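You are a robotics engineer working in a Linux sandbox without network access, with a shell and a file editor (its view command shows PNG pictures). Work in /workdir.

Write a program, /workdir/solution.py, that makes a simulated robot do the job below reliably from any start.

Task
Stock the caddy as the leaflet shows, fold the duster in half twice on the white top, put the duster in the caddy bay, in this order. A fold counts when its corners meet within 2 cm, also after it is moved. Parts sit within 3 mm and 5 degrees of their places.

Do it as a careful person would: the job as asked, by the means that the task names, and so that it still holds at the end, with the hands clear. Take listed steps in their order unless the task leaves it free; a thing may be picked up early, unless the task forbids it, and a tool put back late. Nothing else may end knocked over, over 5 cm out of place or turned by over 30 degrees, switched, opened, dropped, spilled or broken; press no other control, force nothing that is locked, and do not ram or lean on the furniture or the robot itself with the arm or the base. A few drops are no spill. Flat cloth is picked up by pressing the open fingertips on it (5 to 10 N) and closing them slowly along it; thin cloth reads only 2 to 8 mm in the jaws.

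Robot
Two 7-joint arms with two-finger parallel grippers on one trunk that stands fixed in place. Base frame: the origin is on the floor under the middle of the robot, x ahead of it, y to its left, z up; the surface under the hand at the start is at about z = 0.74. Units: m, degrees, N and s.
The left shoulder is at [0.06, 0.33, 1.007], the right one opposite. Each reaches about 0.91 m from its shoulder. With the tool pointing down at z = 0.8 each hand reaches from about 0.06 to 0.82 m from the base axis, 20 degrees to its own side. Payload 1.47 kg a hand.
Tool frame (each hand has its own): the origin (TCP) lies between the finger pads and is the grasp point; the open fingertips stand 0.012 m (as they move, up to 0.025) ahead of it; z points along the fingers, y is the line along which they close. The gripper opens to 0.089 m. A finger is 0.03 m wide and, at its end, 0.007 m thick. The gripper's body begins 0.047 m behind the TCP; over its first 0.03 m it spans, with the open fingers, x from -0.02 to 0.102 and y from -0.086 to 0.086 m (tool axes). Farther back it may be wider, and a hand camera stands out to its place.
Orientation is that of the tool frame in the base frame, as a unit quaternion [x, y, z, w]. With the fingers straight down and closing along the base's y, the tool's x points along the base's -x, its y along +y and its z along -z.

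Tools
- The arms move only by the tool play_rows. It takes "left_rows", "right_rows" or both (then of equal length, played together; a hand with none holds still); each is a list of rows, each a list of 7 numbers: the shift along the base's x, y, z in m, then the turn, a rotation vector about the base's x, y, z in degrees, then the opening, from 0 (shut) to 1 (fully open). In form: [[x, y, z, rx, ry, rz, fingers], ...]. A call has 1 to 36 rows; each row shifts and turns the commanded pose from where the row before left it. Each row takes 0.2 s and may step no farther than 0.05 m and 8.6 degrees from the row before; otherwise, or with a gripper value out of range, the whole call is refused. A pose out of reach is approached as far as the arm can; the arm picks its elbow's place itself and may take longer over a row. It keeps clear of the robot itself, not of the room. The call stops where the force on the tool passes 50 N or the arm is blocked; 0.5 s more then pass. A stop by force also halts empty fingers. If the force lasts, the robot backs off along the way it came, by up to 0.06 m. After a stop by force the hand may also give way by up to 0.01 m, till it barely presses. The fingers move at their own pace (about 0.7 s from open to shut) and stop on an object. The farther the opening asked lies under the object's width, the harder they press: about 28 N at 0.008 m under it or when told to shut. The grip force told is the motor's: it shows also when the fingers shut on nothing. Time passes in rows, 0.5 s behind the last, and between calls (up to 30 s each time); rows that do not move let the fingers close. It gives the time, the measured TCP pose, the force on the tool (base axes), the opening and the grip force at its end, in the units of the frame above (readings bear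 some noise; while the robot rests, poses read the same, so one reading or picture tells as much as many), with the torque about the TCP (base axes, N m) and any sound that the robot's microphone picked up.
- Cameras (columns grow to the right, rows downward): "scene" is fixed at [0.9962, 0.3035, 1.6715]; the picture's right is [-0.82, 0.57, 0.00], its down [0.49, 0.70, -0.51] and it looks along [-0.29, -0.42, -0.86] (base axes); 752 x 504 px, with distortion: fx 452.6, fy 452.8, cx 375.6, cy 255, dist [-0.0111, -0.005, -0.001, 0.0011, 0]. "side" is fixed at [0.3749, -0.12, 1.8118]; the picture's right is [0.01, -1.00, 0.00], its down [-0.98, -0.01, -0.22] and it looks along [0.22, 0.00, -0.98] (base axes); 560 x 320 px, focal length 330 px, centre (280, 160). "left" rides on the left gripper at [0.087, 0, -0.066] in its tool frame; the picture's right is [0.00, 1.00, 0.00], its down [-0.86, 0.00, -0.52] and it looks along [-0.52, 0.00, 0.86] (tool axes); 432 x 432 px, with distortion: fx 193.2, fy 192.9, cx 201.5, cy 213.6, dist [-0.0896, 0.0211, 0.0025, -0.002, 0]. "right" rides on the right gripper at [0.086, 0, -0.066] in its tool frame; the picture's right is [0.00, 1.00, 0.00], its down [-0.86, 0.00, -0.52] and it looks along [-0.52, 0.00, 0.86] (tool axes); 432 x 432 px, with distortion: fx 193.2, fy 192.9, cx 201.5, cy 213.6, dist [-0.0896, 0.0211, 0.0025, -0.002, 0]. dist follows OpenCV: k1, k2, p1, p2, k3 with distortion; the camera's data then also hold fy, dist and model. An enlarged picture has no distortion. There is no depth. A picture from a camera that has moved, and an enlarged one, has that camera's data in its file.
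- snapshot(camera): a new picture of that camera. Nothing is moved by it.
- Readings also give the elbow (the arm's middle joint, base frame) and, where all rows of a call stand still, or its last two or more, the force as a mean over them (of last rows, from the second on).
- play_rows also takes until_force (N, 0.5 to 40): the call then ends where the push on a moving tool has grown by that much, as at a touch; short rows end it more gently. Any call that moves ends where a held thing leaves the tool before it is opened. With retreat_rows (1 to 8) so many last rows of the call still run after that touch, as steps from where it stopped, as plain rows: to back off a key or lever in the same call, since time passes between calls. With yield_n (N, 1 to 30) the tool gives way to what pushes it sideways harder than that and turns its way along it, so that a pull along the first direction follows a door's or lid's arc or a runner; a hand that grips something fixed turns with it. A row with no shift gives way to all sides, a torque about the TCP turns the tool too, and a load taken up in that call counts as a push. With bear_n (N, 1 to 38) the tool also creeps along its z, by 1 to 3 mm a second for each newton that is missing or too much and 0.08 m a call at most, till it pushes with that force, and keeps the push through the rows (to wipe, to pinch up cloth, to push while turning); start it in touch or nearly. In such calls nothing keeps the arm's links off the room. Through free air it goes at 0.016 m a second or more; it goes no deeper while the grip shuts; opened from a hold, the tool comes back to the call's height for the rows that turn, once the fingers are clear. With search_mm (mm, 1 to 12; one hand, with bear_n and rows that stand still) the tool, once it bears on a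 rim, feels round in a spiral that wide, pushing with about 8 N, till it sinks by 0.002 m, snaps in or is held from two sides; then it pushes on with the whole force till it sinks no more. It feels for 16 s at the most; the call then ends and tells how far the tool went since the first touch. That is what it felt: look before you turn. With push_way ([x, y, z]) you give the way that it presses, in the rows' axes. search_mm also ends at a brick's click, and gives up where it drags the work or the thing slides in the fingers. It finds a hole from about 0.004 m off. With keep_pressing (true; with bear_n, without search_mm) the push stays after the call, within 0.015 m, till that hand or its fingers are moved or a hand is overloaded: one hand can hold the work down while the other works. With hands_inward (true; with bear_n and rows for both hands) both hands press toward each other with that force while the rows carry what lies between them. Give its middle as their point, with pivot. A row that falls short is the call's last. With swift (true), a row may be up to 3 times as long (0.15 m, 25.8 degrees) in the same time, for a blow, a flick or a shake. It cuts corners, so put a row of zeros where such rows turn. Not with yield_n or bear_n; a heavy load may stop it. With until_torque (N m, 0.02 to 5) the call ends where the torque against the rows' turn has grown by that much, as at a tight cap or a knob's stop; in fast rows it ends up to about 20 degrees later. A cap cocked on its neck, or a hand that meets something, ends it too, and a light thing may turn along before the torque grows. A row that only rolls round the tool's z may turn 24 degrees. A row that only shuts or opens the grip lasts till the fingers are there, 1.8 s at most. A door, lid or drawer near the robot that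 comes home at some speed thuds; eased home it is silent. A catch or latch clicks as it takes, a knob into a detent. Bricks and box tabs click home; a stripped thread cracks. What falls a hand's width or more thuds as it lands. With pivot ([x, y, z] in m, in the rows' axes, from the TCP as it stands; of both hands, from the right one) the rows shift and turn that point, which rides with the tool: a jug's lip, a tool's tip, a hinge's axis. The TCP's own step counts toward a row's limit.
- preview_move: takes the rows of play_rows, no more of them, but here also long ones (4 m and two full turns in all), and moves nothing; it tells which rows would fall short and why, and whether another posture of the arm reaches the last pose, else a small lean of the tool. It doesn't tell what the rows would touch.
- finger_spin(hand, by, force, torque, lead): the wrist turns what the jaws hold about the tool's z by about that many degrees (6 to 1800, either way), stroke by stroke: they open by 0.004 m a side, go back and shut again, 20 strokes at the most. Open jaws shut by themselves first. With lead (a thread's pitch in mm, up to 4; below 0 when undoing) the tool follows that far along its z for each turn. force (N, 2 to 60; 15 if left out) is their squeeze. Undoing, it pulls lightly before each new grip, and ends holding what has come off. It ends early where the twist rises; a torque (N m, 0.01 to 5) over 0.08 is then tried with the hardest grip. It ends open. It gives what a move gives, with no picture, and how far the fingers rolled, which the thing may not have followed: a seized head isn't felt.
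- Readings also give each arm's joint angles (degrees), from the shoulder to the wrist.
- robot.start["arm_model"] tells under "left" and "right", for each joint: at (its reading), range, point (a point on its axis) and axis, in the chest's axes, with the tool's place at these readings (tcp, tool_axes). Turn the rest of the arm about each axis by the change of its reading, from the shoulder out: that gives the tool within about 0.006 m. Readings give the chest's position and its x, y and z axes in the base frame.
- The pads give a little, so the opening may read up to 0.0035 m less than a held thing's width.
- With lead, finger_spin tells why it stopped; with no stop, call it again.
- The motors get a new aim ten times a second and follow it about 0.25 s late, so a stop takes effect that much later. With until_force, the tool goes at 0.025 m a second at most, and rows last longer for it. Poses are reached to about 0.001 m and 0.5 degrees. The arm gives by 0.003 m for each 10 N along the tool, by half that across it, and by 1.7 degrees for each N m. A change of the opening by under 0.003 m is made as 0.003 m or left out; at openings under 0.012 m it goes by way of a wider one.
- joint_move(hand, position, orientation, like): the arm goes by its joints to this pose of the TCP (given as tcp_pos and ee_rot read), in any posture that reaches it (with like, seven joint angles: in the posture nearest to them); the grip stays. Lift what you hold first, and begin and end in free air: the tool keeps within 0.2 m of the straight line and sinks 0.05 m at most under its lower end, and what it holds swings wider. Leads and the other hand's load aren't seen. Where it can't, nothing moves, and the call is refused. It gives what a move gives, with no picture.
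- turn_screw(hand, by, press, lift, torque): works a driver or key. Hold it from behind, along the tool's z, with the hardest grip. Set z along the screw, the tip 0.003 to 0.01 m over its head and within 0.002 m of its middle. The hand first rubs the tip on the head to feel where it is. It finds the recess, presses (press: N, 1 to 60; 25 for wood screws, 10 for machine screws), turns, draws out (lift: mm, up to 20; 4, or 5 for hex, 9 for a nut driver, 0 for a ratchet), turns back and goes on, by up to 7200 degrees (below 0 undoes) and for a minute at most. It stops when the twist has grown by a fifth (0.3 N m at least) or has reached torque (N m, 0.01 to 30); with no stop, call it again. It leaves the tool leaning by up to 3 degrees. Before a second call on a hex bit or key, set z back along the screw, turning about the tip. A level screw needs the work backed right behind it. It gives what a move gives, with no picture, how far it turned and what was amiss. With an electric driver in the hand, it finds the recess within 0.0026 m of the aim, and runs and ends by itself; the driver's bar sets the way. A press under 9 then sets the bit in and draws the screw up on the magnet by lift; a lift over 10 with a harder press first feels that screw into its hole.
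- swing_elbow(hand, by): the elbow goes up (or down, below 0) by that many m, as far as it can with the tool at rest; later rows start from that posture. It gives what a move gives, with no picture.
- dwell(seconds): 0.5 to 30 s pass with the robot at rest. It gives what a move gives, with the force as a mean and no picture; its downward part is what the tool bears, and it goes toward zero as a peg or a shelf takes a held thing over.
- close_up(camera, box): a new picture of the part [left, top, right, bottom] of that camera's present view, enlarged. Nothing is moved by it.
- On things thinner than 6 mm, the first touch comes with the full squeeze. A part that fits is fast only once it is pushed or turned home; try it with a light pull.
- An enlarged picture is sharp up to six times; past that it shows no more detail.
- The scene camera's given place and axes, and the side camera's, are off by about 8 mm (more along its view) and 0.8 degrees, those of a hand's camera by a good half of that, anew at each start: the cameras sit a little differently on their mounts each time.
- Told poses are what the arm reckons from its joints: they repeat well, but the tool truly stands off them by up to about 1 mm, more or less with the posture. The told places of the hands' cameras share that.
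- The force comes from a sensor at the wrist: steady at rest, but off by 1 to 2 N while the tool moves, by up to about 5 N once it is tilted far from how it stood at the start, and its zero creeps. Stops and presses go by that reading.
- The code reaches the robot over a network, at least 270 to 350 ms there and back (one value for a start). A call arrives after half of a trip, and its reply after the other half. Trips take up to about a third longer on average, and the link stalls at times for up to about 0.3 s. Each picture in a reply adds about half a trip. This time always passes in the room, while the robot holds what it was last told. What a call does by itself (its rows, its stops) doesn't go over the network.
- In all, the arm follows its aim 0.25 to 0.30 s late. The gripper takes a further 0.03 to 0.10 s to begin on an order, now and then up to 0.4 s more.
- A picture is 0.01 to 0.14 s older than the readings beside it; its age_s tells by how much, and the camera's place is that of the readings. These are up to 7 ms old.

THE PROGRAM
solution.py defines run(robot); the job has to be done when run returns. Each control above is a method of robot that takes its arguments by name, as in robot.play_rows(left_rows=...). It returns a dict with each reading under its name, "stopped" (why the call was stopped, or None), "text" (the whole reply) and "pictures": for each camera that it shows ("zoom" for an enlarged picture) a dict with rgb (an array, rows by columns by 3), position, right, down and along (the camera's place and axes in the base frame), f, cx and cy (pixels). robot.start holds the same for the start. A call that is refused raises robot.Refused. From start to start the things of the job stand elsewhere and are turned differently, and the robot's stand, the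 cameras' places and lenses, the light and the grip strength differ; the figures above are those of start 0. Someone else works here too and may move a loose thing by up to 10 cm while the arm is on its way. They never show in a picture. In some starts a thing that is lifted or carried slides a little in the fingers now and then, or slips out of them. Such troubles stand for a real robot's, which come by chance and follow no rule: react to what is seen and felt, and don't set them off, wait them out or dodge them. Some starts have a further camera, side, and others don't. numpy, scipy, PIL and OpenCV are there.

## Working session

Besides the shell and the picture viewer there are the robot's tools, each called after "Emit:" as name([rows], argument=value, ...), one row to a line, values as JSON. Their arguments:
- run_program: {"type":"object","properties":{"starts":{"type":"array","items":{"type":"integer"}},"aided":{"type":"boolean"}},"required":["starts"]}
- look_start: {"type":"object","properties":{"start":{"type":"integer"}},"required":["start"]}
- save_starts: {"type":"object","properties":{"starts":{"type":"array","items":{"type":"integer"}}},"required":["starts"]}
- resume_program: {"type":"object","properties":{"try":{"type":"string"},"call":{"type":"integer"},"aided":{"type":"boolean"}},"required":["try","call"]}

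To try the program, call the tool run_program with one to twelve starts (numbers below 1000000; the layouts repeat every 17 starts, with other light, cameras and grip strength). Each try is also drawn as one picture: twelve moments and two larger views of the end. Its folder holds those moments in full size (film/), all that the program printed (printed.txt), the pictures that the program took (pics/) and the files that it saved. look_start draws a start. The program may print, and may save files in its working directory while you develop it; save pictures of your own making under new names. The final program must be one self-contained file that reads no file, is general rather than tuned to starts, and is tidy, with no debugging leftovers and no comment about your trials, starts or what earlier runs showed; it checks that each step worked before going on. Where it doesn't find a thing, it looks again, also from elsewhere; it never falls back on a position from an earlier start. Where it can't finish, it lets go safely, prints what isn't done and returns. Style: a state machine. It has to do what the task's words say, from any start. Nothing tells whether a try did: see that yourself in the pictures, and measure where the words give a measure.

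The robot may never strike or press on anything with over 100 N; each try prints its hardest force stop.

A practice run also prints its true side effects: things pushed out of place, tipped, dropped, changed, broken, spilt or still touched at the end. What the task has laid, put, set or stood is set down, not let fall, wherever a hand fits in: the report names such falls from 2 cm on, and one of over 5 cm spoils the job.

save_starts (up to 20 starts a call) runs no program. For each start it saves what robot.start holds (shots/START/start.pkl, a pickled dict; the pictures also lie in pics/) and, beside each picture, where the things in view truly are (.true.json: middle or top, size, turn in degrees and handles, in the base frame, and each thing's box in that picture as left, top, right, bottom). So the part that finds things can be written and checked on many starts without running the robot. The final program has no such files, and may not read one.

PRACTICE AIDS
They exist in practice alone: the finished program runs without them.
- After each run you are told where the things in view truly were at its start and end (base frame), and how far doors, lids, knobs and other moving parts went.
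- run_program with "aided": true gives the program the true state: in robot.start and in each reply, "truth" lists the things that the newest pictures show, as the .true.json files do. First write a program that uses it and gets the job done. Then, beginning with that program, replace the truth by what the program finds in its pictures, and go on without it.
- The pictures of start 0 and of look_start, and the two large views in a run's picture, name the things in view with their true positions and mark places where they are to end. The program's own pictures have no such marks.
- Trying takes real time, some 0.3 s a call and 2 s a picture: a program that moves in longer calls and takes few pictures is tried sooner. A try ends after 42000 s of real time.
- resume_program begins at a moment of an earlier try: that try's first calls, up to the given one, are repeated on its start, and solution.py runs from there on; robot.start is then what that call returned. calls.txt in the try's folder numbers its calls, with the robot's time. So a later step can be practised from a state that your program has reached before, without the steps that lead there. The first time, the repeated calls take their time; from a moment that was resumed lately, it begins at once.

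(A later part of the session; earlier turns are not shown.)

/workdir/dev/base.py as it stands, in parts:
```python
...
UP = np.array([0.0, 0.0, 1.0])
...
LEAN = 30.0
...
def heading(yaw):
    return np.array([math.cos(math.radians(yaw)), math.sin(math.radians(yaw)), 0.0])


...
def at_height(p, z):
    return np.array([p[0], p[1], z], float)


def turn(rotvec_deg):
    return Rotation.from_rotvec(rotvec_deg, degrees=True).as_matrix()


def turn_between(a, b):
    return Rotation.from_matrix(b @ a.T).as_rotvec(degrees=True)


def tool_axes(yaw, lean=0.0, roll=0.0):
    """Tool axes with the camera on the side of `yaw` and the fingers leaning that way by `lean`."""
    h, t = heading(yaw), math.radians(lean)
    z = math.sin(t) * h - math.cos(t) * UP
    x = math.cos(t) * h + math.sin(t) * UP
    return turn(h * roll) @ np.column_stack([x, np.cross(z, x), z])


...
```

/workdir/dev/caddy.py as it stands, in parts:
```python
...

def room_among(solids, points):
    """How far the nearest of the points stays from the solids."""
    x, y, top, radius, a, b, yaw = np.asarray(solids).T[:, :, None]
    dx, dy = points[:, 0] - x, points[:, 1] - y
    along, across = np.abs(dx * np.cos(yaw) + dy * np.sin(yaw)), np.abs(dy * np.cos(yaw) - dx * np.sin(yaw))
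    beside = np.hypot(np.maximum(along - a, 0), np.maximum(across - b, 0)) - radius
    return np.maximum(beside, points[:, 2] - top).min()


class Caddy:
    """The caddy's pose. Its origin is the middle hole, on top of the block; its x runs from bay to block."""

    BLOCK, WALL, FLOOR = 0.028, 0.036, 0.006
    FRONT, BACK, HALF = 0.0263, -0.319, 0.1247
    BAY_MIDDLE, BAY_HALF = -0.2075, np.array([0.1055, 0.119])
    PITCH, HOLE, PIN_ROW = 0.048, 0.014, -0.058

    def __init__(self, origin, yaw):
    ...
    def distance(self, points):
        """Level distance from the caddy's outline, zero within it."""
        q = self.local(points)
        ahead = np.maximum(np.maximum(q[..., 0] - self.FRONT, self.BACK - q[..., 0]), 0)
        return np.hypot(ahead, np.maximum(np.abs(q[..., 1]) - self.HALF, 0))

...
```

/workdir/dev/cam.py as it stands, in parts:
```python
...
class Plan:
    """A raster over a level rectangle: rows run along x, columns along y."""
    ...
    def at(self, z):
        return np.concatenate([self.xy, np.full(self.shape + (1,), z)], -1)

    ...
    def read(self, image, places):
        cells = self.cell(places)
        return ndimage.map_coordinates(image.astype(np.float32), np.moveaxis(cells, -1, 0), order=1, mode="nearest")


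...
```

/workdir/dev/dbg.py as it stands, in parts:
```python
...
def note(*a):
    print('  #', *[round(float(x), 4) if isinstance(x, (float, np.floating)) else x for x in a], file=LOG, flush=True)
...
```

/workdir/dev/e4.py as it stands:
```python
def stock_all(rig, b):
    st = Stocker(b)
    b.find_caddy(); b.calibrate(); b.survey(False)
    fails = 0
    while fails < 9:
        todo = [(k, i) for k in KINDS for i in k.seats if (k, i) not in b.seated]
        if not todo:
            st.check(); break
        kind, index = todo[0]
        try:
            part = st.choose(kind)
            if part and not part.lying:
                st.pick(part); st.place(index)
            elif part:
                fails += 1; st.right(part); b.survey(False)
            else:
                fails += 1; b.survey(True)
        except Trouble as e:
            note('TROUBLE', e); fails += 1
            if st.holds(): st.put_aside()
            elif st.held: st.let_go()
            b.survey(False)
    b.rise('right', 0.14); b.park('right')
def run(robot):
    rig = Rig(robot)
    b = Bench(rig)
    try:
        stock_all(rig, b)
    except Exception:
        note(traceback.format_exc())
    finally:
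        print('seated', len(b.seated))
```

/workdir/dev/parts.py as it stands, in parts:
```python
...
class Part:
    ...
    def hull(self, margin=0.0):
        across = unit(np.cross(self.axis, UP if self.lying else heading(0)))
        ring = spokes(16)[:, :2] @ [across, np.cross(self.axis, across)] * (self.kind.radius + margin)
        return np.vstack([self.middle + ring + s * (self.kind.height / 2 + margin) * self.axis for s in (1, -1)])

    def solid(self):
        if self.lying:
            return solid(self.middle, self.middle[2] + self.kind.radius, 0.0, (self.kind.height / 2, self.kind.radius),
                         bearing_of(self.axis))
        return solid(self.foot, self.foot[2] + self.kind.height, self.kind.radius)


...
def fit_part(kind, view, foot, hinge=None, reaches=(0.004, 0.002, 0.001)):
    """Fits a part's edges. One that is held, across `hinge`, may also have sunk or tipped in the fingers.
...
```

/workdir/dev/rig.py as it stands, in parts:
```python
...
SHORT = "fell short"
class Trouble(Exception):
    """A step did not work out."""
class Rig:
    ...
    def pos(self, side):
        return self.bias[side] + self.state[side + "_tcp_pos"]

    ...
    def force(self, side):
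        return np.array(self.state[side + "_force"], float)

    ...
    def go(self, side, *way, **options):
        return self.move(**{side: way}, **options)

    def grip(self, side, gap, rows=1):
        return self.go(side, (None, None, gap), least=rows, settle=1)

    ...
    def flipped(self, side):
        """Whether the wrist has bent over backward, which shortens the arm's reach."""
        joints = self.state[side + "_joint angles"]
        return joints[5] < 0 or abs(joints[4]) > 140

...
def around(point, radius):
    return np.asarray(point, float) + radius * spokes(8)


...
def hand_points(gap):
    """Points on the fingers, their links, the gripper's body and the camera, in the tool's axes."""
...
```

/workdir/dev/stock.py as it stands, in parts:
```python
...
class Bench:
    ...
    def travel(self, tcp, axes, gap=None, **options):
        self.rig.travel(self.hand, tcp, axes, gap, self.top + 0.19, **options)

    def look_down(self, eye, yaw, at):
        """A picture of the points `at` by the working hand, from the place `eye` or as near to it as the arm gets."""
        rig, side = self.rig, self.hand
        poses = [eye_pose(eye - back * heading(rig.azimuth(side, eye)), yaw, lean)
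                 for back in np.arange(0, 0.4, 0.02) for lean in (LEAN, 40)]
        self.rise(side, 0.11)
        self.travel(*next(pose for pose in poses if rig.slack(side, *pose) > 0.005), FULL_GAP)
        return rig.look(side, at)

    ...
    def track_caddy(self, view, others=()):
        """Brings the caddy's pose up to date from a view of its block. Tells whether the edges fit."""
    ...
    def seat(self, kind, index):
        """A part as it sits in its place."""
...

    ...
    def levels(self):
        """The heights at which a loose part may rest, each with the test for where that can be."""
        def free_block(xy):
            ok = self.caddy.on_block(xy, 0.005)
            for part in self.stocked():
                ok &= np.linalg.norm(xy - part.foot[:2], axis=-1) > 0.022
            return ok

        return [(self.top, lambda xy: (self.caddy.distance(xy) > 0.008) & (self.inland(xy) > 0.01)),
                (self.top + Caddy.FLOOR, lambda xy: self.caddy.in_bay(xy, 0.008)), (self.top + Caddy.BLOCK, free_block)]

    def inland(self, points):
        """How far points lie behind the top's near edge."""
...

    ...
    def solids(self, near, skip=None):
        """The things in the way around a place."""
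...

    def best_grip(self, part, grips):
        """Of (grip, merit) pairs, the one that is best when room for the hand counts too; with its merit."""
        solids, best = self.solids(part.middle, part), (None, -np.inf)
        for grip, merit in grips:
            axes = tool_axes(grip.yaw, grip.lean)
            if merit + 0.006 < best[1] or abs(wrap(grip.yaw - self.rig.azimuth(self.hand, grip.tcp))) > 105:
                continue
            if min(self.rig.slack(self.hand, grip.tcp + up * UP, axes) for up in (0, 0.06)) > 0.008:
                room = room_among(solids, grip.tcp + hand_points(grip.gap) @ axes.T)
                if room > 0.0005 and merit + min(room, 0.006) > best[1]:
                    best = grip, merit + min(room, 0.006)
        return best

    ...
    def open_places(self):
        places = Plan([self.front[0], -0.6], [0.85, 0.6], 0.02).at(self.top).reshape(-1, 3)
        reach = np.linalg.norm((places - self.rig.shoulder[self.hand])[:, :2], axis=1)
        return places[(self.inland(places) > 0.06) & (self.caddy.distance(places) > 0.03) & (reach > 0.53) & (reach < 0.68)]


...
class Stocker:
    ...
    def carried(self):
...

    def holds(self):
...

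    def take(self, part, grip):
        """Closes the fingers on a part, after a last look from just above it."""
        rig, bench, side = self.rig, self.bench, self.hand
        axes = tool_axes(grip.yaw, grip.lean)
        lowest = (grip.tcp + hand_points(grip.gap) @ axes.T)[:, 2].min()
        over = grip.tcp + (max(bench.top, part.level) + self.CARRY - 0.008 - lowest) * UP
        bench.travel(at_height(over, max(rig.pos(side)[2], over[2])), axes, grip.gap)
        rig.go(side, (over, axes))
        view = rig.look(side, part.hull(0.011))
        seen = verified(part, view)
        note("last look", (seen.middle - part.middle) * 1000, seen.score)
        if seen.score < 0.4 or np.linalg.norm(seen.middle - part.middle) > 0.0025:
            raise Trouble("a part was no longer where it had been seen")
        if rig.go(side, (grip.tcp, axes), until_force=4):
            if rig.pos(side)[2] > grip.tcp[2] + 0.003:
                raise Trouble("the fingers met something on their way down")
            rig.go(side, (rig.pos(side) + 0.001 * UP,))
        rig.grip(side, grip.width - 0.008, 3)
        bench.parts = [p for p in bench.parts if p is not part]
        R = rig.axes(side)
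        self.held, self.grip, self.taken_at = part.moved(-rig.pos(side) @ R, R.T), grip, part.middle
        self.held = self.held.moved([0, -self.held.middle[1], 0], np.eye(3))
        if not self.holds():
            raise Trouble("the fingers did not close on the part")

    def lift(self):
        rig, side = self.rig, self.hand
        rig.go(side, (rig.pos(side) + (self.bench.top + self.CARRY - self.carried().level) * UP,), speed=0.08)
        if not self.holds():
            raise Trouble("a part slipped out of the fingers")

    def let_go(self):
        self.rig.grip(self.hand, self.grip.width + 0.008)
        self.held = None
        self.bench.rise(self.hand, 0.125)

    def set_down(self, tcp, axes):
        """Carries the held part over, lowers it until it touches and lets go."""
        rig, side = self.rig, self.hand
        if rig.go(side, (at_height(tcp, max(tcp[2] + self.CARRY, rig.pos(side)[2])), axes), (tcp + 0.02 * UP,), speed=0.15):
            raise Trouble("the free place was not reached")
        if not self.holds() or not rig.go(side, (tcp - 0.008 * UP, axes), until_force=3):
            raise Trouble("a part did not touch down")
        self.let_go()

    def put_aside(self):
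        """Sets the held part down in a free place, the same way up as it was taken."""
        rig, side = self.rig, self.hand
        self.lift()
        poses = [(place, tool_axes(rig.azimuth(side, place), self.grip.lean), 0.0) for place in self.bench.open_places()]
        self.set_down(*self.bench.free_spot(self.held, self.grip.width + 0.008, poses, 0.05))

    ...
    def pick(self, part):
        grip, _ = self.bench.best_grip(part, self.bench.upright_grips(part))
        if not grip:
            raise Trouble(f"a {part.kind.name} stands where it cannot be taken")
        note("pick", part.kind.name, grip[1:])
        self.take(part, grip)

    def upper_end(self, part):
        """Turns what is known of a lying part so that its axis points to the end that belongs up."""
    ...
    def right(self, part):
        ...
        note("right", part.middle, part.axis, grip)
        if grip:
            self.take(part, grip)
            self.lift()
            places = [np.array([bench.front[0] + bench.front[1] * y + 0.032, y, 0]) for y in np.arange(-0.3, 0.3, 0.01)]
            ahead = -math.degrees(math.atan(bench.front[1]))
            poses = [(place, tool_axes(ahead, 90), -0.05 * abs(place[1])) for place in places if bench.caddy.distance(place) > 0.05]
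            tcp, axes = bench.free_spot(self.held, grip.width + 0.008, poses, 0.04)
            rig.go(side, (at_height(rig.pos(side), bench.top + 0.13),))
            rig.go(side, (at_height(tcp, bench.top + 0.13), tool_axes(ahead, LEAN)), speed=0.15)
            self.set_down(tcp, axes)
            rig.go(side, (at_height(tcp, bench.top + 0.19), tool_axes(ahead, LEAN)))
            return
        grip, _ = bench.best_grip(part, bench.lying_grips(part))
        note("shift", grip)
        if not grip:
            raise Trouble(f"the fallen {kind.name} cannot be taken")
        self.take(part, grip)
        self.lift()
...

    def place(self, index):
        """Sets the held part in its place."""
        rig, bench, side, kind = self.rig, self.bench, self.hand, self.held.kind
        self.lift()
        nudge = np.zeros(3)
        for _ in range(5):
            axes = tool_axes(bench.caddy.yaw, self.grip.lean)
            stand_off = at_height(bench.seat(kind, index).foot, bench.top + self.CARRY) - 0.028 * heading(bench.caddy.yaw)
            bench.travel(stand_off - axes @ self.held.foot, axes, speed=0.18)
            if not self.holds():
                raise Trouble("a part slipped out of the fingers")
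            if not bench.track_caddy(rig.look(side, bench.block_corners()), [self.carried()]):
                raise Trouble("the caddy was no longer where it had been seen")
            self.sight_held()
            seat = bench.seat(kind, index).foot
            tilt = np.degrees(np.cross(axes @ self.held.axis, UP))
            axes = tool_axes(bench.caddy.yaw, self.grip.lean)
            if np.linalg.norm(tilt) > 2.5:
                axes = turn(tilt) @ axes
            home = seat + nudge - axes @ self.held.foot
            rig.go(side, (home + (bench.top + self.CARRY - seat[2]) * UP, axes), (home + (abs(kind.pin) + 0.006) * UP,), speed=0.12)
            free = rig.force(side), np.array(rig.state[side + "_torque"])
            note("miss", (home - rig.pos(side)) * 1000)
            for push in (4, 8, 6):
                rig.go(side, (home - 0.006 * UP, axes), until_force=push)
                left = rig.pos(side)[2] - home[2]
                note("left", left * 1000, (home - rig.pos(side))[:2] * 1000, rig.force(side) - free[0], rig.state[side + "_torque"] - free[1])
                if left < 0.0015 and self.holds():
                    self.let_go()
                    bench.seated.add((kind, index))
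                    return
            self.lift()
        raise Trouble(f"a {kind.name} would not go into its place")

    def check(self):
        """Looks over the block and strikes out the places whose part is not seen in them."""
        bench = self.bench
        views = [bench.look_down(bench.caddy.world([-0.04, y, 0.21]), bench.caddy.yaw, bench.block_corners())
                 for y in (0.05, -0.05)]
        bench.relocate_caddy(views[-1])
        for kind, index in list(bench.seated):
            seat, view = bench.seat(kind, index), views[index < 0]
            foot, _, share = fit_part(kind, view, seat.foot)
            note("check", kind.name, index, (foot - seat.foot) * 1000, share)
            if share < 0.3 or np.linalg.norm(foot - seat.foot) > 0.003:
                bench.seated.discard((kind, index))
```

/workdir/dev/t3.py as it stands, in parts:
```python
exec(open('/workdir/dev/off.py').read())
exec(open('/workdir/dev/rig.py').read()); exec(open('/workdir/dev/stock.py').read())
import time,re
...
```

```bash
cd /workdir/dev; python3 - <<'E'
s=open('caddy.py').read()
a=s.index("def room_among("); b=s.index("class Caddy:")
s=s[:a]+'''def offsets_from(solids, points):
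    """For every solid and point, how far the point lies beside it and how far above it."""
    x, y, top, radius, a, b, yaw = np.asarray(solids).T[:, :, None]
    dx, dy = points[:, 0] - x, points[:, 1] - y
    along, across = np.abs(dx * np.cos(yaw) + dy * np.sin(yaw)), np.abs(dy * np.cos(yaw) - dx * np.sin(yaw))
    return np.hypot(np.maximum(along - a, 0), np.maximum(across - b, 0)) - radius, points[:, 2] - top


def room_among(solids, points):
    """How far the nearest of the points stays from the solids."""
    return np.maximum(*offsets_from(solids, points)).min()


'''+s[b:]
open('caddy.py','w').write(s)

s=open('stock.py').read()
s=s.replace('''        return [(self.top, lambda xy: (self.caddy.distance(xy) > 0.008) & (self.inland(xy) > 0.01)),
''','''        def free_top(xy):
            reach = np.linalg.norm(xy - self.rig.shoulder[self.hand][:2], axis=-1)
            return (self.caddy.distance(xy) > 0.008) & (self.inland(xy) > 0.004) & (reach < 0.89)

        return [(self.top, free_top),
''')
s=s.replace('''    def best_grip(''','''    def slab(self):
        """The top itself, as a solid."""
        ahead = -math.degrees(math.atan(self.front[1]))
        return solid([self.front[0], 0, 0] + heading(ahead), self.top, 0.0, (1.0, 2.0), ahead)

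    def best_grip(''')
s=s.replace('''        places = Plan([self.front[0], -0.6], [0.85, 0.6], 0.02).at(self.top).reshape(-1, 3)
''','''        middle = 0.1 if self.hand == "left" else -0.1
        places = Plan([self.front[0], middle - 0.2], [0.85, middle + 0.2], 0.02).at(self.top).reshape(-1, 3)
''')
s=s.replace("rig.grip(side, grip.width - 0.008, 3)","rig.grip(side, grip.width - 0.01, 3)")
a=s.index("    def lift("); b=s.index("    def let_go(")
s=s[:a]+'''    def carry(self, tcp, axes):
        """Carries the held part to a pose or over it, no higher than the things on the way ask for."""
        rig, bench, side = self.rig, self.bench, self.hand
        start, R = rig.pos(side), rig.axes(side)
        twist, shape = turn_between(R, axes), np.vstack([hand_points(self.grip.width), self.held.hull()])
        shares = np.linspace(0, 1, 1 + math.ceil(max(math.dist(start[:2], tcp[:2]) / 0.023, np.linalg.norm(twist) / 7, 1)))
        way = [(at_height(start + t * (tcp - start), 0.0), turn(t * twist) @ R) for t in shares]
        heights = []
        for place, turned in way:
            beside, above = offsets_from(np.vstack([bench.solids(place), bench.slab()]), place + shape @ turned.T)
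            heights.append(0.009 - above[beside < 0.012].min(initial=start[2]))
        heights = np.maximum.accumulate(np.maximum(heights, start[2]))
        heights = np.r_[heights, [max(heights[-1], tcp[2])] * 2][2:]
        stopped = rig.go(side, *[(at_height(place, z), turned) for (place, turned), z in zip(way, heights)], speed=0.12)
        if not self.holds():
            raise Trouble("a part slipped out of the fingers")
        if stopped and stopped != SHORT:
            raise Trouble("the hand was stopped on its way")

'''+s[b:]
a=s.index("        if rig.go(side, (at_height(tcp, max(tcp[2] + self.CARRY"); b=s.index("        if not self.holds() or not rig.go(")
s=s[:a]+'''        self.carry(tcp, axes)
        if rig.go(side, (tcp + 0.01 * UP, axes), speed=0.1):
            raise Trouble("the free place was not reached")
'''+s[b:]
s=s.replace("        rig, side = self.rig, self.hand\n        self.lift()\n","        rig, side = self.rig, self.hand\n")
s=s.replace("            self.take(part, grip)\n            self.lift()\n","            self.take(part, grip)\n").replace("        self.take(part, grip)\n        self.lift()\n","        self.take(part, grip)\n")
s=s.replace('''            rig.go(side, (at_height(rig.pos(side), bench.top + 0.13),))
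            rig.go(side, (at_height(tcp, bench.top + 0.13), tool_axes(ahead, LEAN)), speed=0.15)
''','''            self.carry(tcp + 0.02 * heading(ahead), tool_axes(ahead, 0))
''')
a=s.index("        self.lift()\n        nudge"); b=s.index("            if not bench.track_caddy(")
s=s[:a]+'''        for _ in range(3):
            axes = tool_axes(bench.caddy.yaw, self.grip.lean)
            stand_off = at_height(bench.seat(kind, index).foot, bench.top + self.CARRY) - 0.028 * heading(bench.caddy.yaw)
            self.carry(stand_off - axes @ self.held.foot, axes)
            if rig.flipped(side) or np.linalg.norm(self.carried().foot - stand_off) > 0.005:
                bench.travel(stand_off - axes @ self.held.foot, axes)
'''+s[b:]
s=s.replace("home = seat + nudge - axes","home = seat - axes")
a=s.index("            free = rig.force(side)"); b=s.index('        raise Trouble(f"a {kind.name} would not')
s=s[:a]+'''            if self.press_home(home, axes):
                self.let_go()
                bench.seated.add((kind, index))
                return
'''+s[b:]
s=s.replace('''    def place(self, index):''','''    def press_home(self, home, axes):
        """Lowers the held part; where it catches on a rim, circles it under a light push. Tells whether it is home."""
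        rig, side = self.rig, self.hand
        for radius in (0.0, 0.0008, 0.0016):
            if radius:
                middle = at_height(home, rig.pos(side)[2])
                rig.go(side, *[(p,) for p in (middle, *around(middle, radius), middle)], bear_n=7, push_way=[0, 0, -1])
            if rig.pos(side)[2] - home[2] > 0.0:
                rig.go(side, (at_height(rig.pos(side) if radius else home, home[2] - 0.006), axes), until_force=4)
            note("left", radius, (rig.pos(side) - home) * 1000, rig.force(side))
            if rig.pos(side)[2] - home[2] < 0.0015:
                return self.holds()
        return False

    def place(self, index):''')
s=s.replace('''            foot, _, share = fit_part(kind, view, seat.foot)
            note("check", kind.name, index, (foot - seat.foot) * 1000, share)
            if share < 0.3 or np.linalg.norm(foot - seat.foot) > 0.003:''','''            sunk = max(-kind.pin, 0.0)
            foot, _, share = fit_part(kind._replace(height=kind.height - sunk) if sunk else kind, view, seat.foot + sunk * UP)
            note("check", kind.name, index, (foot - seat.foot) * 1000, share)
            if share < 0.3 or math.dist(foot[:2], seat.foot[:2]) > 0.004:''')
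open('stock.py','w').write(s)
E
grep -n "lift" stock.py; ./mk base.py cam.py caddy.py parts.py rig.py stock.py dbg.py e4.py
```

```text
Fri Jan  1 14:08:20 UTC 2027
```

Emit:
run_program(starts=[0,3,6,8])

```text
start 0: the program ran to its end; ended at 446 s after 252 calls; force stops 0; side effects: none; picture: runs/011_start0/film.png
truly, at the start (base frame, m): spare capacitor middle [0.53, -0.204, 0.766], turned -77.0 degrees; spare capacitor middle [0.597, -0.179, 0.766], turned -100.0 degrees; spare capacitor middle [0.543, -0.076, 0.766], turned -68.0 degrees; spare capacitor middle [0.641, 0.015, 0.766], turned -92.0 degrees; spare capacitor middle [0.717, -0.109, 0.766], turned -126.0 degrees; spare bearing middle [0.538, -0.142, 0.745], turned -66.0 degrees; spare bearing middle [0.692, -0.05, 0.745], turned -89.0 degrees; spare bearing middle [0.626, -0.114, 0.745], turned -80.0 degrees; rubber bobbin middle [0.56, -0.011, 0.753], turned -83.0 degrees; rubber bobbin middle [0.682, -0.19, 0.753], turned -89.0 degrees; duster middle [0.671, 0.211, 0.761], its own corners [[0.72, 0.25, 0.741], [0.786, 0.159, 0.742], [0.646, 0.246, 0.792], [0.588, 0.315, 0.744]], 22% lying open; white top top [0.845, -0.065, 0.74], turned -90.0 degrees; caddy bay top [0.649, -0.375, 0.746], turned -90.0 degrees; wooden caddy middle [0.71, -0.375, 0.769], turned -90.0 degrees
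truly, at the end (base frame, m): spare capacitor middle [0.859, -0.467, 0.772], turned -87.0 degrees; spare capacitor middle [0.859, -0.419, 0.772], turned -105.0 degrees; spare capacitor middle [0.859, -0.371, 0.772], turned -81.0 degrees; spare capacitor middle [0.858, -0.275, 0.772], turned -107.0 degrees; spare capacitor middle [0.859, -0.323, 0.772], turned -134.0 degrees; spare bearing middle [0.8, -0.324, 0.773], turned -75.0 degrees; spare bearing middle [0.801, -0.371, 0.773], turned -103.0 degrees; spare bearing middle [0.8, -0.275, 0.773], turned -91.0 degrees; rubber bobbin middle [0.8, -0.419, 0.781], turned -105.0 degrees; rubber bobbin middle [0.801, -0.467, 0.781], turned -102.0 degrees; duster middle [0.671, 0.211, 0.761], its own corners [[0.72, 0.25, 0.741], [0.786, 0.159, 0.742], [0.646, 0.246, 0.792], [0.588, 0.315, 0.744]], 22% lying open; white top top [0.845, -0.065, 0.74], turned -90.0 degrees; caddy bay top [0.652, -0.372, 0.746], turned -90.0 degrees; wooden caddy middle [0.712, -0.372, 0.769], turned -90.0 degrees
seated 10

start 3: the program ran to its end; ended at 349 s after 188 calls; force stops 0; side effects: none; picture: runs/011_start3/film.png
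truly, at the start (base frame, m): spare capacitor middle [0.548, -0.193, 0.766], turned -87.0 degrees; spare capacitor middle [0.653, -0.166, 0.766], turned -114.0 degrees; spare capacitor middle [0.678, 0.064, 0.766], turned -128.0 degrees; spare capacitor middle [0.766, -0.102, 0.766], turned -54.0 degrees; spare capacitor middle [0.764, -0.191, 0.766], turned -120.0 degrees; spare bearing middle [0.706, -0.071, 0.745], turned -85.0 degrees; spare bearing middle [0.596, -0.124, 0.745], turned -72.0 degrees; spare bearing middle [0.54, -0.128, 0.745], turned -92.0 degrees; rubber bobbin middle [0.624, -0.019, 0.753], turned -110.0 degrees; rubber bobbin middle [0.822, -0.156, 0.753], turned -71.0 degrees; duster middle [0.671, 0.211, 0.761], its own corners [[0.72, 0.25, 0.741], [0.786, 0.159, 0.742], [0.646, 0.246, 0.792], [0.588, 0.315, 0.744]], 22% lying open; white top top [0.845, -0.065, 0.74], turned -90.0 degrees; caddy bay top [0.649, -0.375, 0.746], turned -90.0 degrees
truly, at the end (base frame, m): spare capacitor middle [0.857, -0.423, 0.772], turned -93.0 degrees; spare capacitor middle [0.858, -0.471, 0.772], turned -119.0 degrees; spare capacitor middle [0.857, -0.374, 0.772], turned -147.0 degrees; spare capacitor middle [0.857, -0.327, 0.772], turned -63.0 degrees; spare capacitor middle [0.857, -0.279, 0.772], turned -127.0 degrees; spare bearing middle [0.799, -0.326, 0.773], turned -98.0 degrees; spare bearing middle [0.799, -0.279, 0.773], turned -82.0 degrees; spare bearing middle [0.799, -0.375, 0.773], turned -105.0 degrees; rubber bobbin middle [0.798, -0.422, 0.781], turned -126.0 degrees; rubber bobbin middle [0.799, -0.471, 0.781], turned -78.0 degrees; duster middle [0.671, 0.211, 0.761], its own corners [[0.72, 0.25, 0.741], [0.786,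 0.159, 0.742], [0.646, 0.246, 0.792], [0.588, 0.315, 0.744]], 22% lying open; white top top [0.845, -0.065, 0.74], turned -90.0 degrees; caddy bay top [0.65, -0.375, 0.746], turned -90.0 degrees; wooden caddy middle [0.711, -0.375, 0.769], turned -90.0 degrees
seated 10

start 6: the program ran to its end; ended at 344 s after 189 calls; force stops 0; side effects: none; picture: runs/011_start6/film.png
truly, at the start (base frame, m): spare capacitor middle [0.542, -0.207, 0.766], turned -85.0 degrees; spare capacitor middle [0.588, -0.213, 0.766], turned -94.0 degrees; spare capacitor middle [0.668, -0.069, 0.766], turned -91.0 degrees; spare capacitor middle [0.686, 0.042, 0.766], turned -109.0 degrees; spare capacitor middle [0.692, -0.143, 0.766], turned -90.0 degrees; spare bearing middle [0.584, -0.136, 0.745], turned -94.0 degrees; spare bearing middle [0.642, -0.127, 0.745], turned -71.0 degrees; spare bearing middle [0.702, -0.014, 0.745], turned -74.0 degrees; rubber bobbin middle [0.587, -0.027, 0.753], turned -70.0 degrees; rubber bobbin middle [0.656, -0.2, 0.753], turned -76.0 degrees; duster middle [0.671, 0.211, 0.761], its own corners [[0.72, 0.25, 0.741], [0.786, 0.159, 0.742], [0.646, 0.246, 0.792], [0.588, 0.315, 0.744]], 22% lying open; white top top [0.845, -0.065, 0.74], turned -90.0 degrees; caddy bay top [0.649, -0.375, 0.746], turned -90.0 degrees
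truly, at the end (base frame, m): spare capacitor middle [0.857, -0.375, 0.772], turned -97.0 degrees; spare capacitor middle [0.857, -0.423, 0.772], turned -100.0 degrees; spare capacitor middle [0.857, -0.327, 0.772], turned -103.0 degrees; spare capacitor middle [0.857, -0.279, 0.772], turned -124.0 degrees; spare capacitor middle [0.857, -0.471, 0.772], turned -97.0 degrees; spare bearing middle [0.798, -0.279, 0.773], turned -104.0 degrees; spare bearing middle [0.799, -0.327, 0.773], turned -79.0 degrees; spare bearing middle [0.799, -0.375, 0.773], turned -84.0 degrees; rubber bobbin middle [0.799, -0.423, 0.781], turned -74.0 degrees; rubber bobbin middle [0.799, -0.47, 0.781], turned -76.0 degrees; duster middle [0.671, 0.211, 0.761], its own corners [[0.72, 0.25, 0.741], [0.786, 0.159, 0.742], [0.646, 0.246, 0.792], [0.588, 0.315, 0.744]], 22% lying open; white top top [0.845, -0.065, 0.74], turned -90.0 degrees; caddy bay top [0.65, -0.375, 0.746], turned -90.0 degrees; wooden caddy middle [0.71, -0.375, 0.769], turned -90.0 degrees
seated 10

start 8: the program ran to its end; ended at 456 s after 234 calls; force stops 0; side effects: none; picture: runs/011_start8/film.png
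truly, at the start (base frame, m): spare capacitor middle [0.588, -0.136, 0.766], turned -88.0 degrees; spare capacitor middle [0.623, -0.209, 0.766], turned -94.0 degrees; spare capacitor middle [0.583, -0.075, 0.766], turned -66.0 degrees; spare capacitor middle [0.655, -0.052, 0.766], turned -114.0 degrees; spare capacitor middle [0.739, -0.106, 0.766], turned -76.0 degrees; spare bearing middle [0.534, -0.13, 0.745], turned -76.0 degrees; spare bearing middle [0.717, -0.041, 0.745], turned -115.0 degrees; spare bearing middle [0.748, 0.026, 0.745], turned -65.0 degrees; rubber bobbin middle [0.541, 0.033, 0.753], turned -64.0 degrees; rubber bobbin middle [0.757, -0.169, 0.753], turned -66.0 degrees; duster middle [0.671, 0.211, 0.761], its own corners [[0.72, 0.25, 0.741], [0.786, 0.159, 0.742], [0.646, 0.246, 0.792], [0.588, 0.315, 0.744]], 22% lying open; white top top [0.845, -0.065, 0.74], turned -90.0 degrees; caddy bay top [0.649, -0.375, 0.746], turned -90.0 degrees
truly, at the end (base frame, m): spare capacitor middle [0.857, -0.279, 0.772], turned -98.0 degrees; spare capacitor middle [0.858, -0.376, 0.772], turned -100.0 degrees; spare capacitor middle [0.858, -0.423, 0.772], turned -77.0 degrees; spare capacitor middle [0.858, -0.472, 0.772], turned -122.0 degrees; spare capacitor middle [0.858, -0.327, 0.772], turned -82.0 degrees; spare bearing middle [0.8, -0.327, 0.773], turned -88.0 degrees; spare bearing middle [0.799, -0.376, 0.773], turned -133.0 degrees; spare bearing middle [0.8, -0.279, 0.773], turned -38.0 degrees; rubber bobbin middle [0.8, -0.423, 0.781], turned -74.0 degrees; rubber bobbin middle [0.8, -0.472, 0.781], turned -74.0 degrees; duster middle [0.671, 0.211, 0.761], its own corners [[0.72, 0.25, 0.741], [0.786, 0.159, 0.742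], [0.646, 0.246, 0.792], [0.588, 0.315, 0.744]], 22% lying open; white top top [0.845, -0.065, 0.74], turned -90.0 degrees; caddy bay top [0.65, -0.376, 0.746], turned -90.0 degrees; wooden caddy middle [0.711, -0.376, 0.769], turned -90.0 degrees
seated 10
```

```bash
cd /workdir/dev; ls -la; wc -l *.py; cat mk; cat base.py cam.py
```

```text
total 136
drwxr-xr-x 2 agent agent  4096 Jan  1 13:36 .
drwxr-xr-x 9 agent agent  4096 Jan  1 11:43 ..
-rw-r--r-- 1 agent agent  1402 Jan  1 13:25 base.py
-rw-r--r-- 1 agent agent  7929 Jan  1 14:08 caddy.py
-rw-r--r-- 1 agent agent  7364 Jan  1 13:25 cam.py
-rw-r--r-- 1 agent agent  2430 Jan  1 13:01 dbg.py
-rw-r--r-- 1 agent agent  1261 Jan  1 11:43 e1.py
-rw-r--r-- 1 agent agent   927 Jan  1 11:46 e2.py
-rw-r--r-- 1 agent agent  1532 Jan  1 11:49 e3.py
-rw-r--r-- 1 agent agent   996 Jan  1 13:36 e4.py
-rw-r--r-- 1 agent agent  1353 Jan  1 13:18 e5.py
-rwxr-xr-x 1 agent agent   200 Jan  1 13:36 lg
-rwxr-xr-x 1 agent agent   101 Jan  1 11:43 mk
-rw-r--r-- 1 agent agent   869 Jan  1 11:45 mont.py
-rw-r--r-- 1 agent agent  1452 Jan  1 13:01 off.py
-rw-r--r-- 1 agent agent 12127 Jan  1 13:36 parts.py
-rw-r--r-- 1 agent agent  8038 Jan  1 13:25 rig.py
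-rwxr-xr-x 1 agent agent   570 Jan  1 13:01 show
-rw-r--r-- 1 agent agent 25194 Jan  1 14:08 stock.py
-rw-r--r-- 1 agent agent  2926 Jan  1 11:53 t1.py
-rw-r--r-- 1 agent agent  1778 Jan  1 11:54 t2.py
-rw-r--r-- 1 agent agent   827 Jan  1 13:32 t3.py
-rw-r--r-- 1 agent agent   803 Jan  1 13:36 t4.py
   58 base.py
  153 caddy.py
  153 cam.py
   44 dbg.py
   19 e1.py
   14 e2.py
   25 e3.py
   32 e4.py
   22 e5.py
   15 mont.py
   24 off.py
  226 parts.py
  165 rig.py
  460 stock.py
   52 t1.py
   27 t2.py
   13 t3.py
   10 t4.py
 1512 total
#!/bin/bash
cd /workdir/dev; cat "$@" > ../solution.py; python3 -m py_compile ../solution.py && date
import collections
import enum
import functools
import itertools
import math
import time

import cv2
import numpy as np
from scipy import ndimage, optimize
from scipy.spatial.transform import Rotation

UP = np.array([0.0, 0.0, 1.0])
FULL_GAP = 0.0889
SIDES = ("left", "right")
LEAN = 30.0


def unit(v):
    v = np.asarray(v, float)
    return v / max(np.linalg.norm(v), 1e-12)


def heading(yaw):
    return np.array([math.cos(math.radians(yaw)), math.sin(math.radians(yaw)), 0.0])


def bearing_of(v):
    return math.degrees(math.atan2(v[1], v[0]))


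def wrap(angle, period=360.0):
    return (angle + period / 2) % period - period / 2


def at_height(p, z):
    return np.array([p[0], p[1], z], float)


def turn(rotvec_deg):
    return Rotation.from_rotvec(rotvec_deg, degrees=True).as_matrix()


def turn_between(a, b):
    return Rotation.from_matrix(b @ a.T).as_rotvec(degrees=True)


def tool_axes(yaw, lean=0.0, roll=0.0):
    """Tool axes with the camera on the side of `yaw` and the fingers leaning that way by `lean`."""
    h, t = heading(yaw), math.radians(lean)
    z = math.sin(t) * h - math.cos(t) * UP
    x = math.cos(t) * h + math.sin(t) * UP
    return turn(h * roll) @ np.column_stack([x, np.cross(z, x), z])


def tip_length(gap):
    """How far the fingertips stand ahead of the TCP at this opening."""
    return 0.012 + math.sqrt(0.055 ** 2 - (gap / 2 - 0.009) ** 2) - 0.042


# ---------------------------------------------------------------- pictures

CAMERA_AT = np.array([0.0864, 0.0, -0.0662])
CAMERA_AXES = np.array([[0.0, -0.8558, -0.5173], [1.0, 0.0, 0.0], [0.0, -0.5173, 0.8558]])


def camera_pose(picture):
    u, _, vt = np.linalg.svd(np.column_stack([picture["right"], picture["down"], picture["along"]]))
    return np.array(picture["position"], float), u @ vt


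def tool_pose(picture):
    """The pose of the tool whose camera took this picture."""
    centre, axes = camera_pose(picture)
    return centre - axes @ CAMERA_AXES.T @ CAMERA_AT, axes @ CAMERA_AXES.T


class View:
    """A hand camera's picture, with the geometry and the colour measures that go with it."""

    def __init__(self, picture, gap, white=None, mount=np.zeros(6)):
        self.rgb = np.ascontiguousarray(picture["rgb"])
        self.told = camera_pose(picture)
        self.K = np.array([[picture["f"], 0, picture["cx"]], [0, picture.get("fy", picture["f"]), picture["cy"]],
                           [0, 0, 1.0]])
        self.dist = np.array(picture.get("dist", np.zeros(5)), float)
        self.gap = gap
        self.hidden = np.zeros(self.rgb.shape[:2], np.uint8)
        self.remount(mount)
        smooth = cv2.GaussianBlur(self.rgb.astype(np.float32), (0, 0), 0.8) + 2.0
        self.white = white_of(smooth) if white is None else white
        r, g, b = np.moveaxis(smooth / self.white.astype(np.float32), -1, 0)
        self.light = (r + g + b) / 3
        self.warm = (r - b) / (r + b)
        self.red = (r - g) / (r + g)
        self.yellow = (g - b) / (g + b) - self.red

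    def remount(self, mount):
        """Corrects the told camera by a shift (m) and a turn (degrees) in its own axes."""
        self.centre = self.told[0] + self.told[1] @ mount[:3]
        self.axes = self.told[1] @ turn(mount[3:])

    def project(self, points):
        q = (np.asarray(points, float) - self.centre) @ self.axes
        depth = np.maximum(q[..., 2], 1e-4)
        x, y = q[..., 0] / depth, q[..., 1] / depth
        k1, k2, p1, p2, k3 = self.dist
        r2 = np.minimum(x * x + y * y, 4.0)
        s = 1 + r2 * (k1 + r2 * (k2 + r2 * k3))
        u = x * s + 2 * p1 * x * y + p2 * (r2 + 2 * x * x)
        v = y * s + p1 * (r2 + 2 * y * y) + 2 * p2 * x * y
        return np.stack([self.K[0, 0] * u + self.K[0, 2], self.K[1, 1] * v + self.K[1, 2]], -1)

    def own_rays(self, pixels):
        px = np.asarray(pixels, float)
        stop = (cv2.TERM_CRITERIA_COUNT, 20, 0)
        xy = cv2.undistortPointsIter(px.reshape(-1, 1, 2), self.K, self.dist, None, None, stop).reshape(px.shape)
        return np.concatenate([xy, np.ones(px.shape[:-1] + (1,))], -1)

    def on_level(self, own_rays, z):
        d = own_rays @ self.axes.T
        return self.centre + d * ((z - self.centre[2]) / d[..., 2])[..., None]

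    def hide(self, hulls):
        """From now on, what lies behind these convex things counts as not seen."""
        self.hidden[:] = 0
        for points in hulls:
            cv2.fillConvexPoly(self.hidden, cv2.convexHull(self.project(points).round().astype(np.int32)), 1)

    def clear(self, points, margin=0.002):
        """Which points lie in the picture and are not hidden, as by the camera's own gripper."""
        px = self.project(points)
        rows, columns = self.rgb.shape[:2]
        ok = (px[..., 0] > 1) & (px[..., 0] < columns - 2) & (px[..., 1] > 1) & (px[..., 1] < rows - 2)
        cells = np.where(ok[..., None], px, 0).round().astype(int)
        ok &= self.hidden[cells[..., 1], cells[..., 0]] == 0
        eye = CAMERA_AT + CAMERA_AXES @ ((self.centre - self.told[0]) @ self.told[1])
        way = ((np.asarray(points) - self.centre) @ self.told[1] @ CAMERA_AXES.T).astype(np.float32)
        way[np.abs(way) < 1e-9] = 1e-9
        half, tip = self.gap / 2, tip_length(self.gap)
        boxes = [((-0.04, -0.058, -0.16), (0.034, 0.058, -0.041))]
        for s in (1, -1):
            boxes += [((-0.015, s * half, tip - 0.045), (0.015, s * (half + 0.007), tip)),
                      ((-0.016, s * half, tip - 0.06), (0.016, s * (half + 0.018), tip - 0.013)),
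                      ((-0.017, s * half, tip - 0.1), (0.017, s * (half + 0.05), tip - 0.04))]
        for a, b in boxes:
            near = (np.minimum(a, b) - margin - eye).astype(np.float32) / way
            far = (np.maximum(a, b) + margin - eye).astype(np.float32) / way
            enter, leave = np.minimum(near, far).max(-1), np.maximum(near, far).min(-1)
            ok &= ~((enter < leave) & (enter < 1) & (leave > 0))
        return ok

    def sample(self, image, points):
        px = self.project(points).astype(np.float32)
        return cv2.remap(image, px[..., 0], px[..., 1], cv2.INTER_LINEAR, borderMode=cv2.BORDER_REPLICATE)

    def edges(self, image, points, normals, reach, width=0.0006):
        """Along each normal, the offset at which the image rises most steeply, and by how much."""
        offsets = np.linspace(-reach, reach, 41)
        lines = points[:, None] + normals[:, None] * offsets[:, None]
        rise = self.sample(image, lines + normals[:, None] * width) - self.sample(image, lines - normals[:, None] * width)
        best = np.clip(rise.argmax(1), 1, 39)
        a, b, c = (rise[np.arange(len(best)), best + k] for k in (-1, 0, 1))
        found = offsets[best] + np.clip(0.5 * (a - c) / np.minimum(a - 2 * b + c, -1e-9), -1, 1) * reach / 20
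        seen = (b >= a) & (b >= c) & self.clear(points + normals * (found[:, None] + 2 * width))
        return found, np.where(seen, b, 0.0)


def white_of(rgb):
    """The colour of the white top, which fills much of a picture taken from above."""
    px = rgb[:rgb.shape[0] // 2].reshape(-1, 3)
    px = px[(px.max(1) - px.min(1)) < 0.33 * px.max(1)]
    low, high = np.percentile(px.sum(1), [45, 85])
    return np.median(px[(px.sum(1) >= low) & (px.sum(1) <= high)], axis=0)


class Plan:
    """A raster over a level rectangle: rows run along x, columns along y."""

    def __init__(self, low, high, step):
        self.low, self.step = np.array(low[:2], float), step
        self.xy = np.stack(np.meshgrid(np.arange(low[0], high[0], step), np.arange(low[1], high[1], step),
                                       indexing="ij"), -1)
        self.shape = self.xy.shape[:2]

    def at(self, z):
        return np.concatenate([self.xy, np.full(self.shape + (1,), z)], -1)

    def place(self, cells):
        return self.low + np.asarray(cells, float) * self.step

    def cell(self, places):
        return (np.asarray(places, float)[..., :2] - self.low) / self.step

    def mean(self, views, z, image_of):
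        """The mean of the views' images on a level, and how many views see each cell."""
        level, (total, seen) = self.at(z), np.zeros((2,) + self.shape, np.float32)
        for view in views:
            ok = view.clear(level)
            total += ok * view.sample(image_of(view).astype(np.float32), level)
            seen += ok
        return total / np.maximum(seen, 1), seen

    def read(self, image, places):
        cells = self.cell(places)
        return ndimage.map_coordinates(image.astype(np.float32), np.moveaxis(cells, -1, 0), order=1, mode="nearest")


def spokes(count):
    angles = (np.arange(count) + 0.5) * 2 * math.pi / count
    return np.column_stack([np.cos(angles), np.sin(angles), np.zeros(count)])
```

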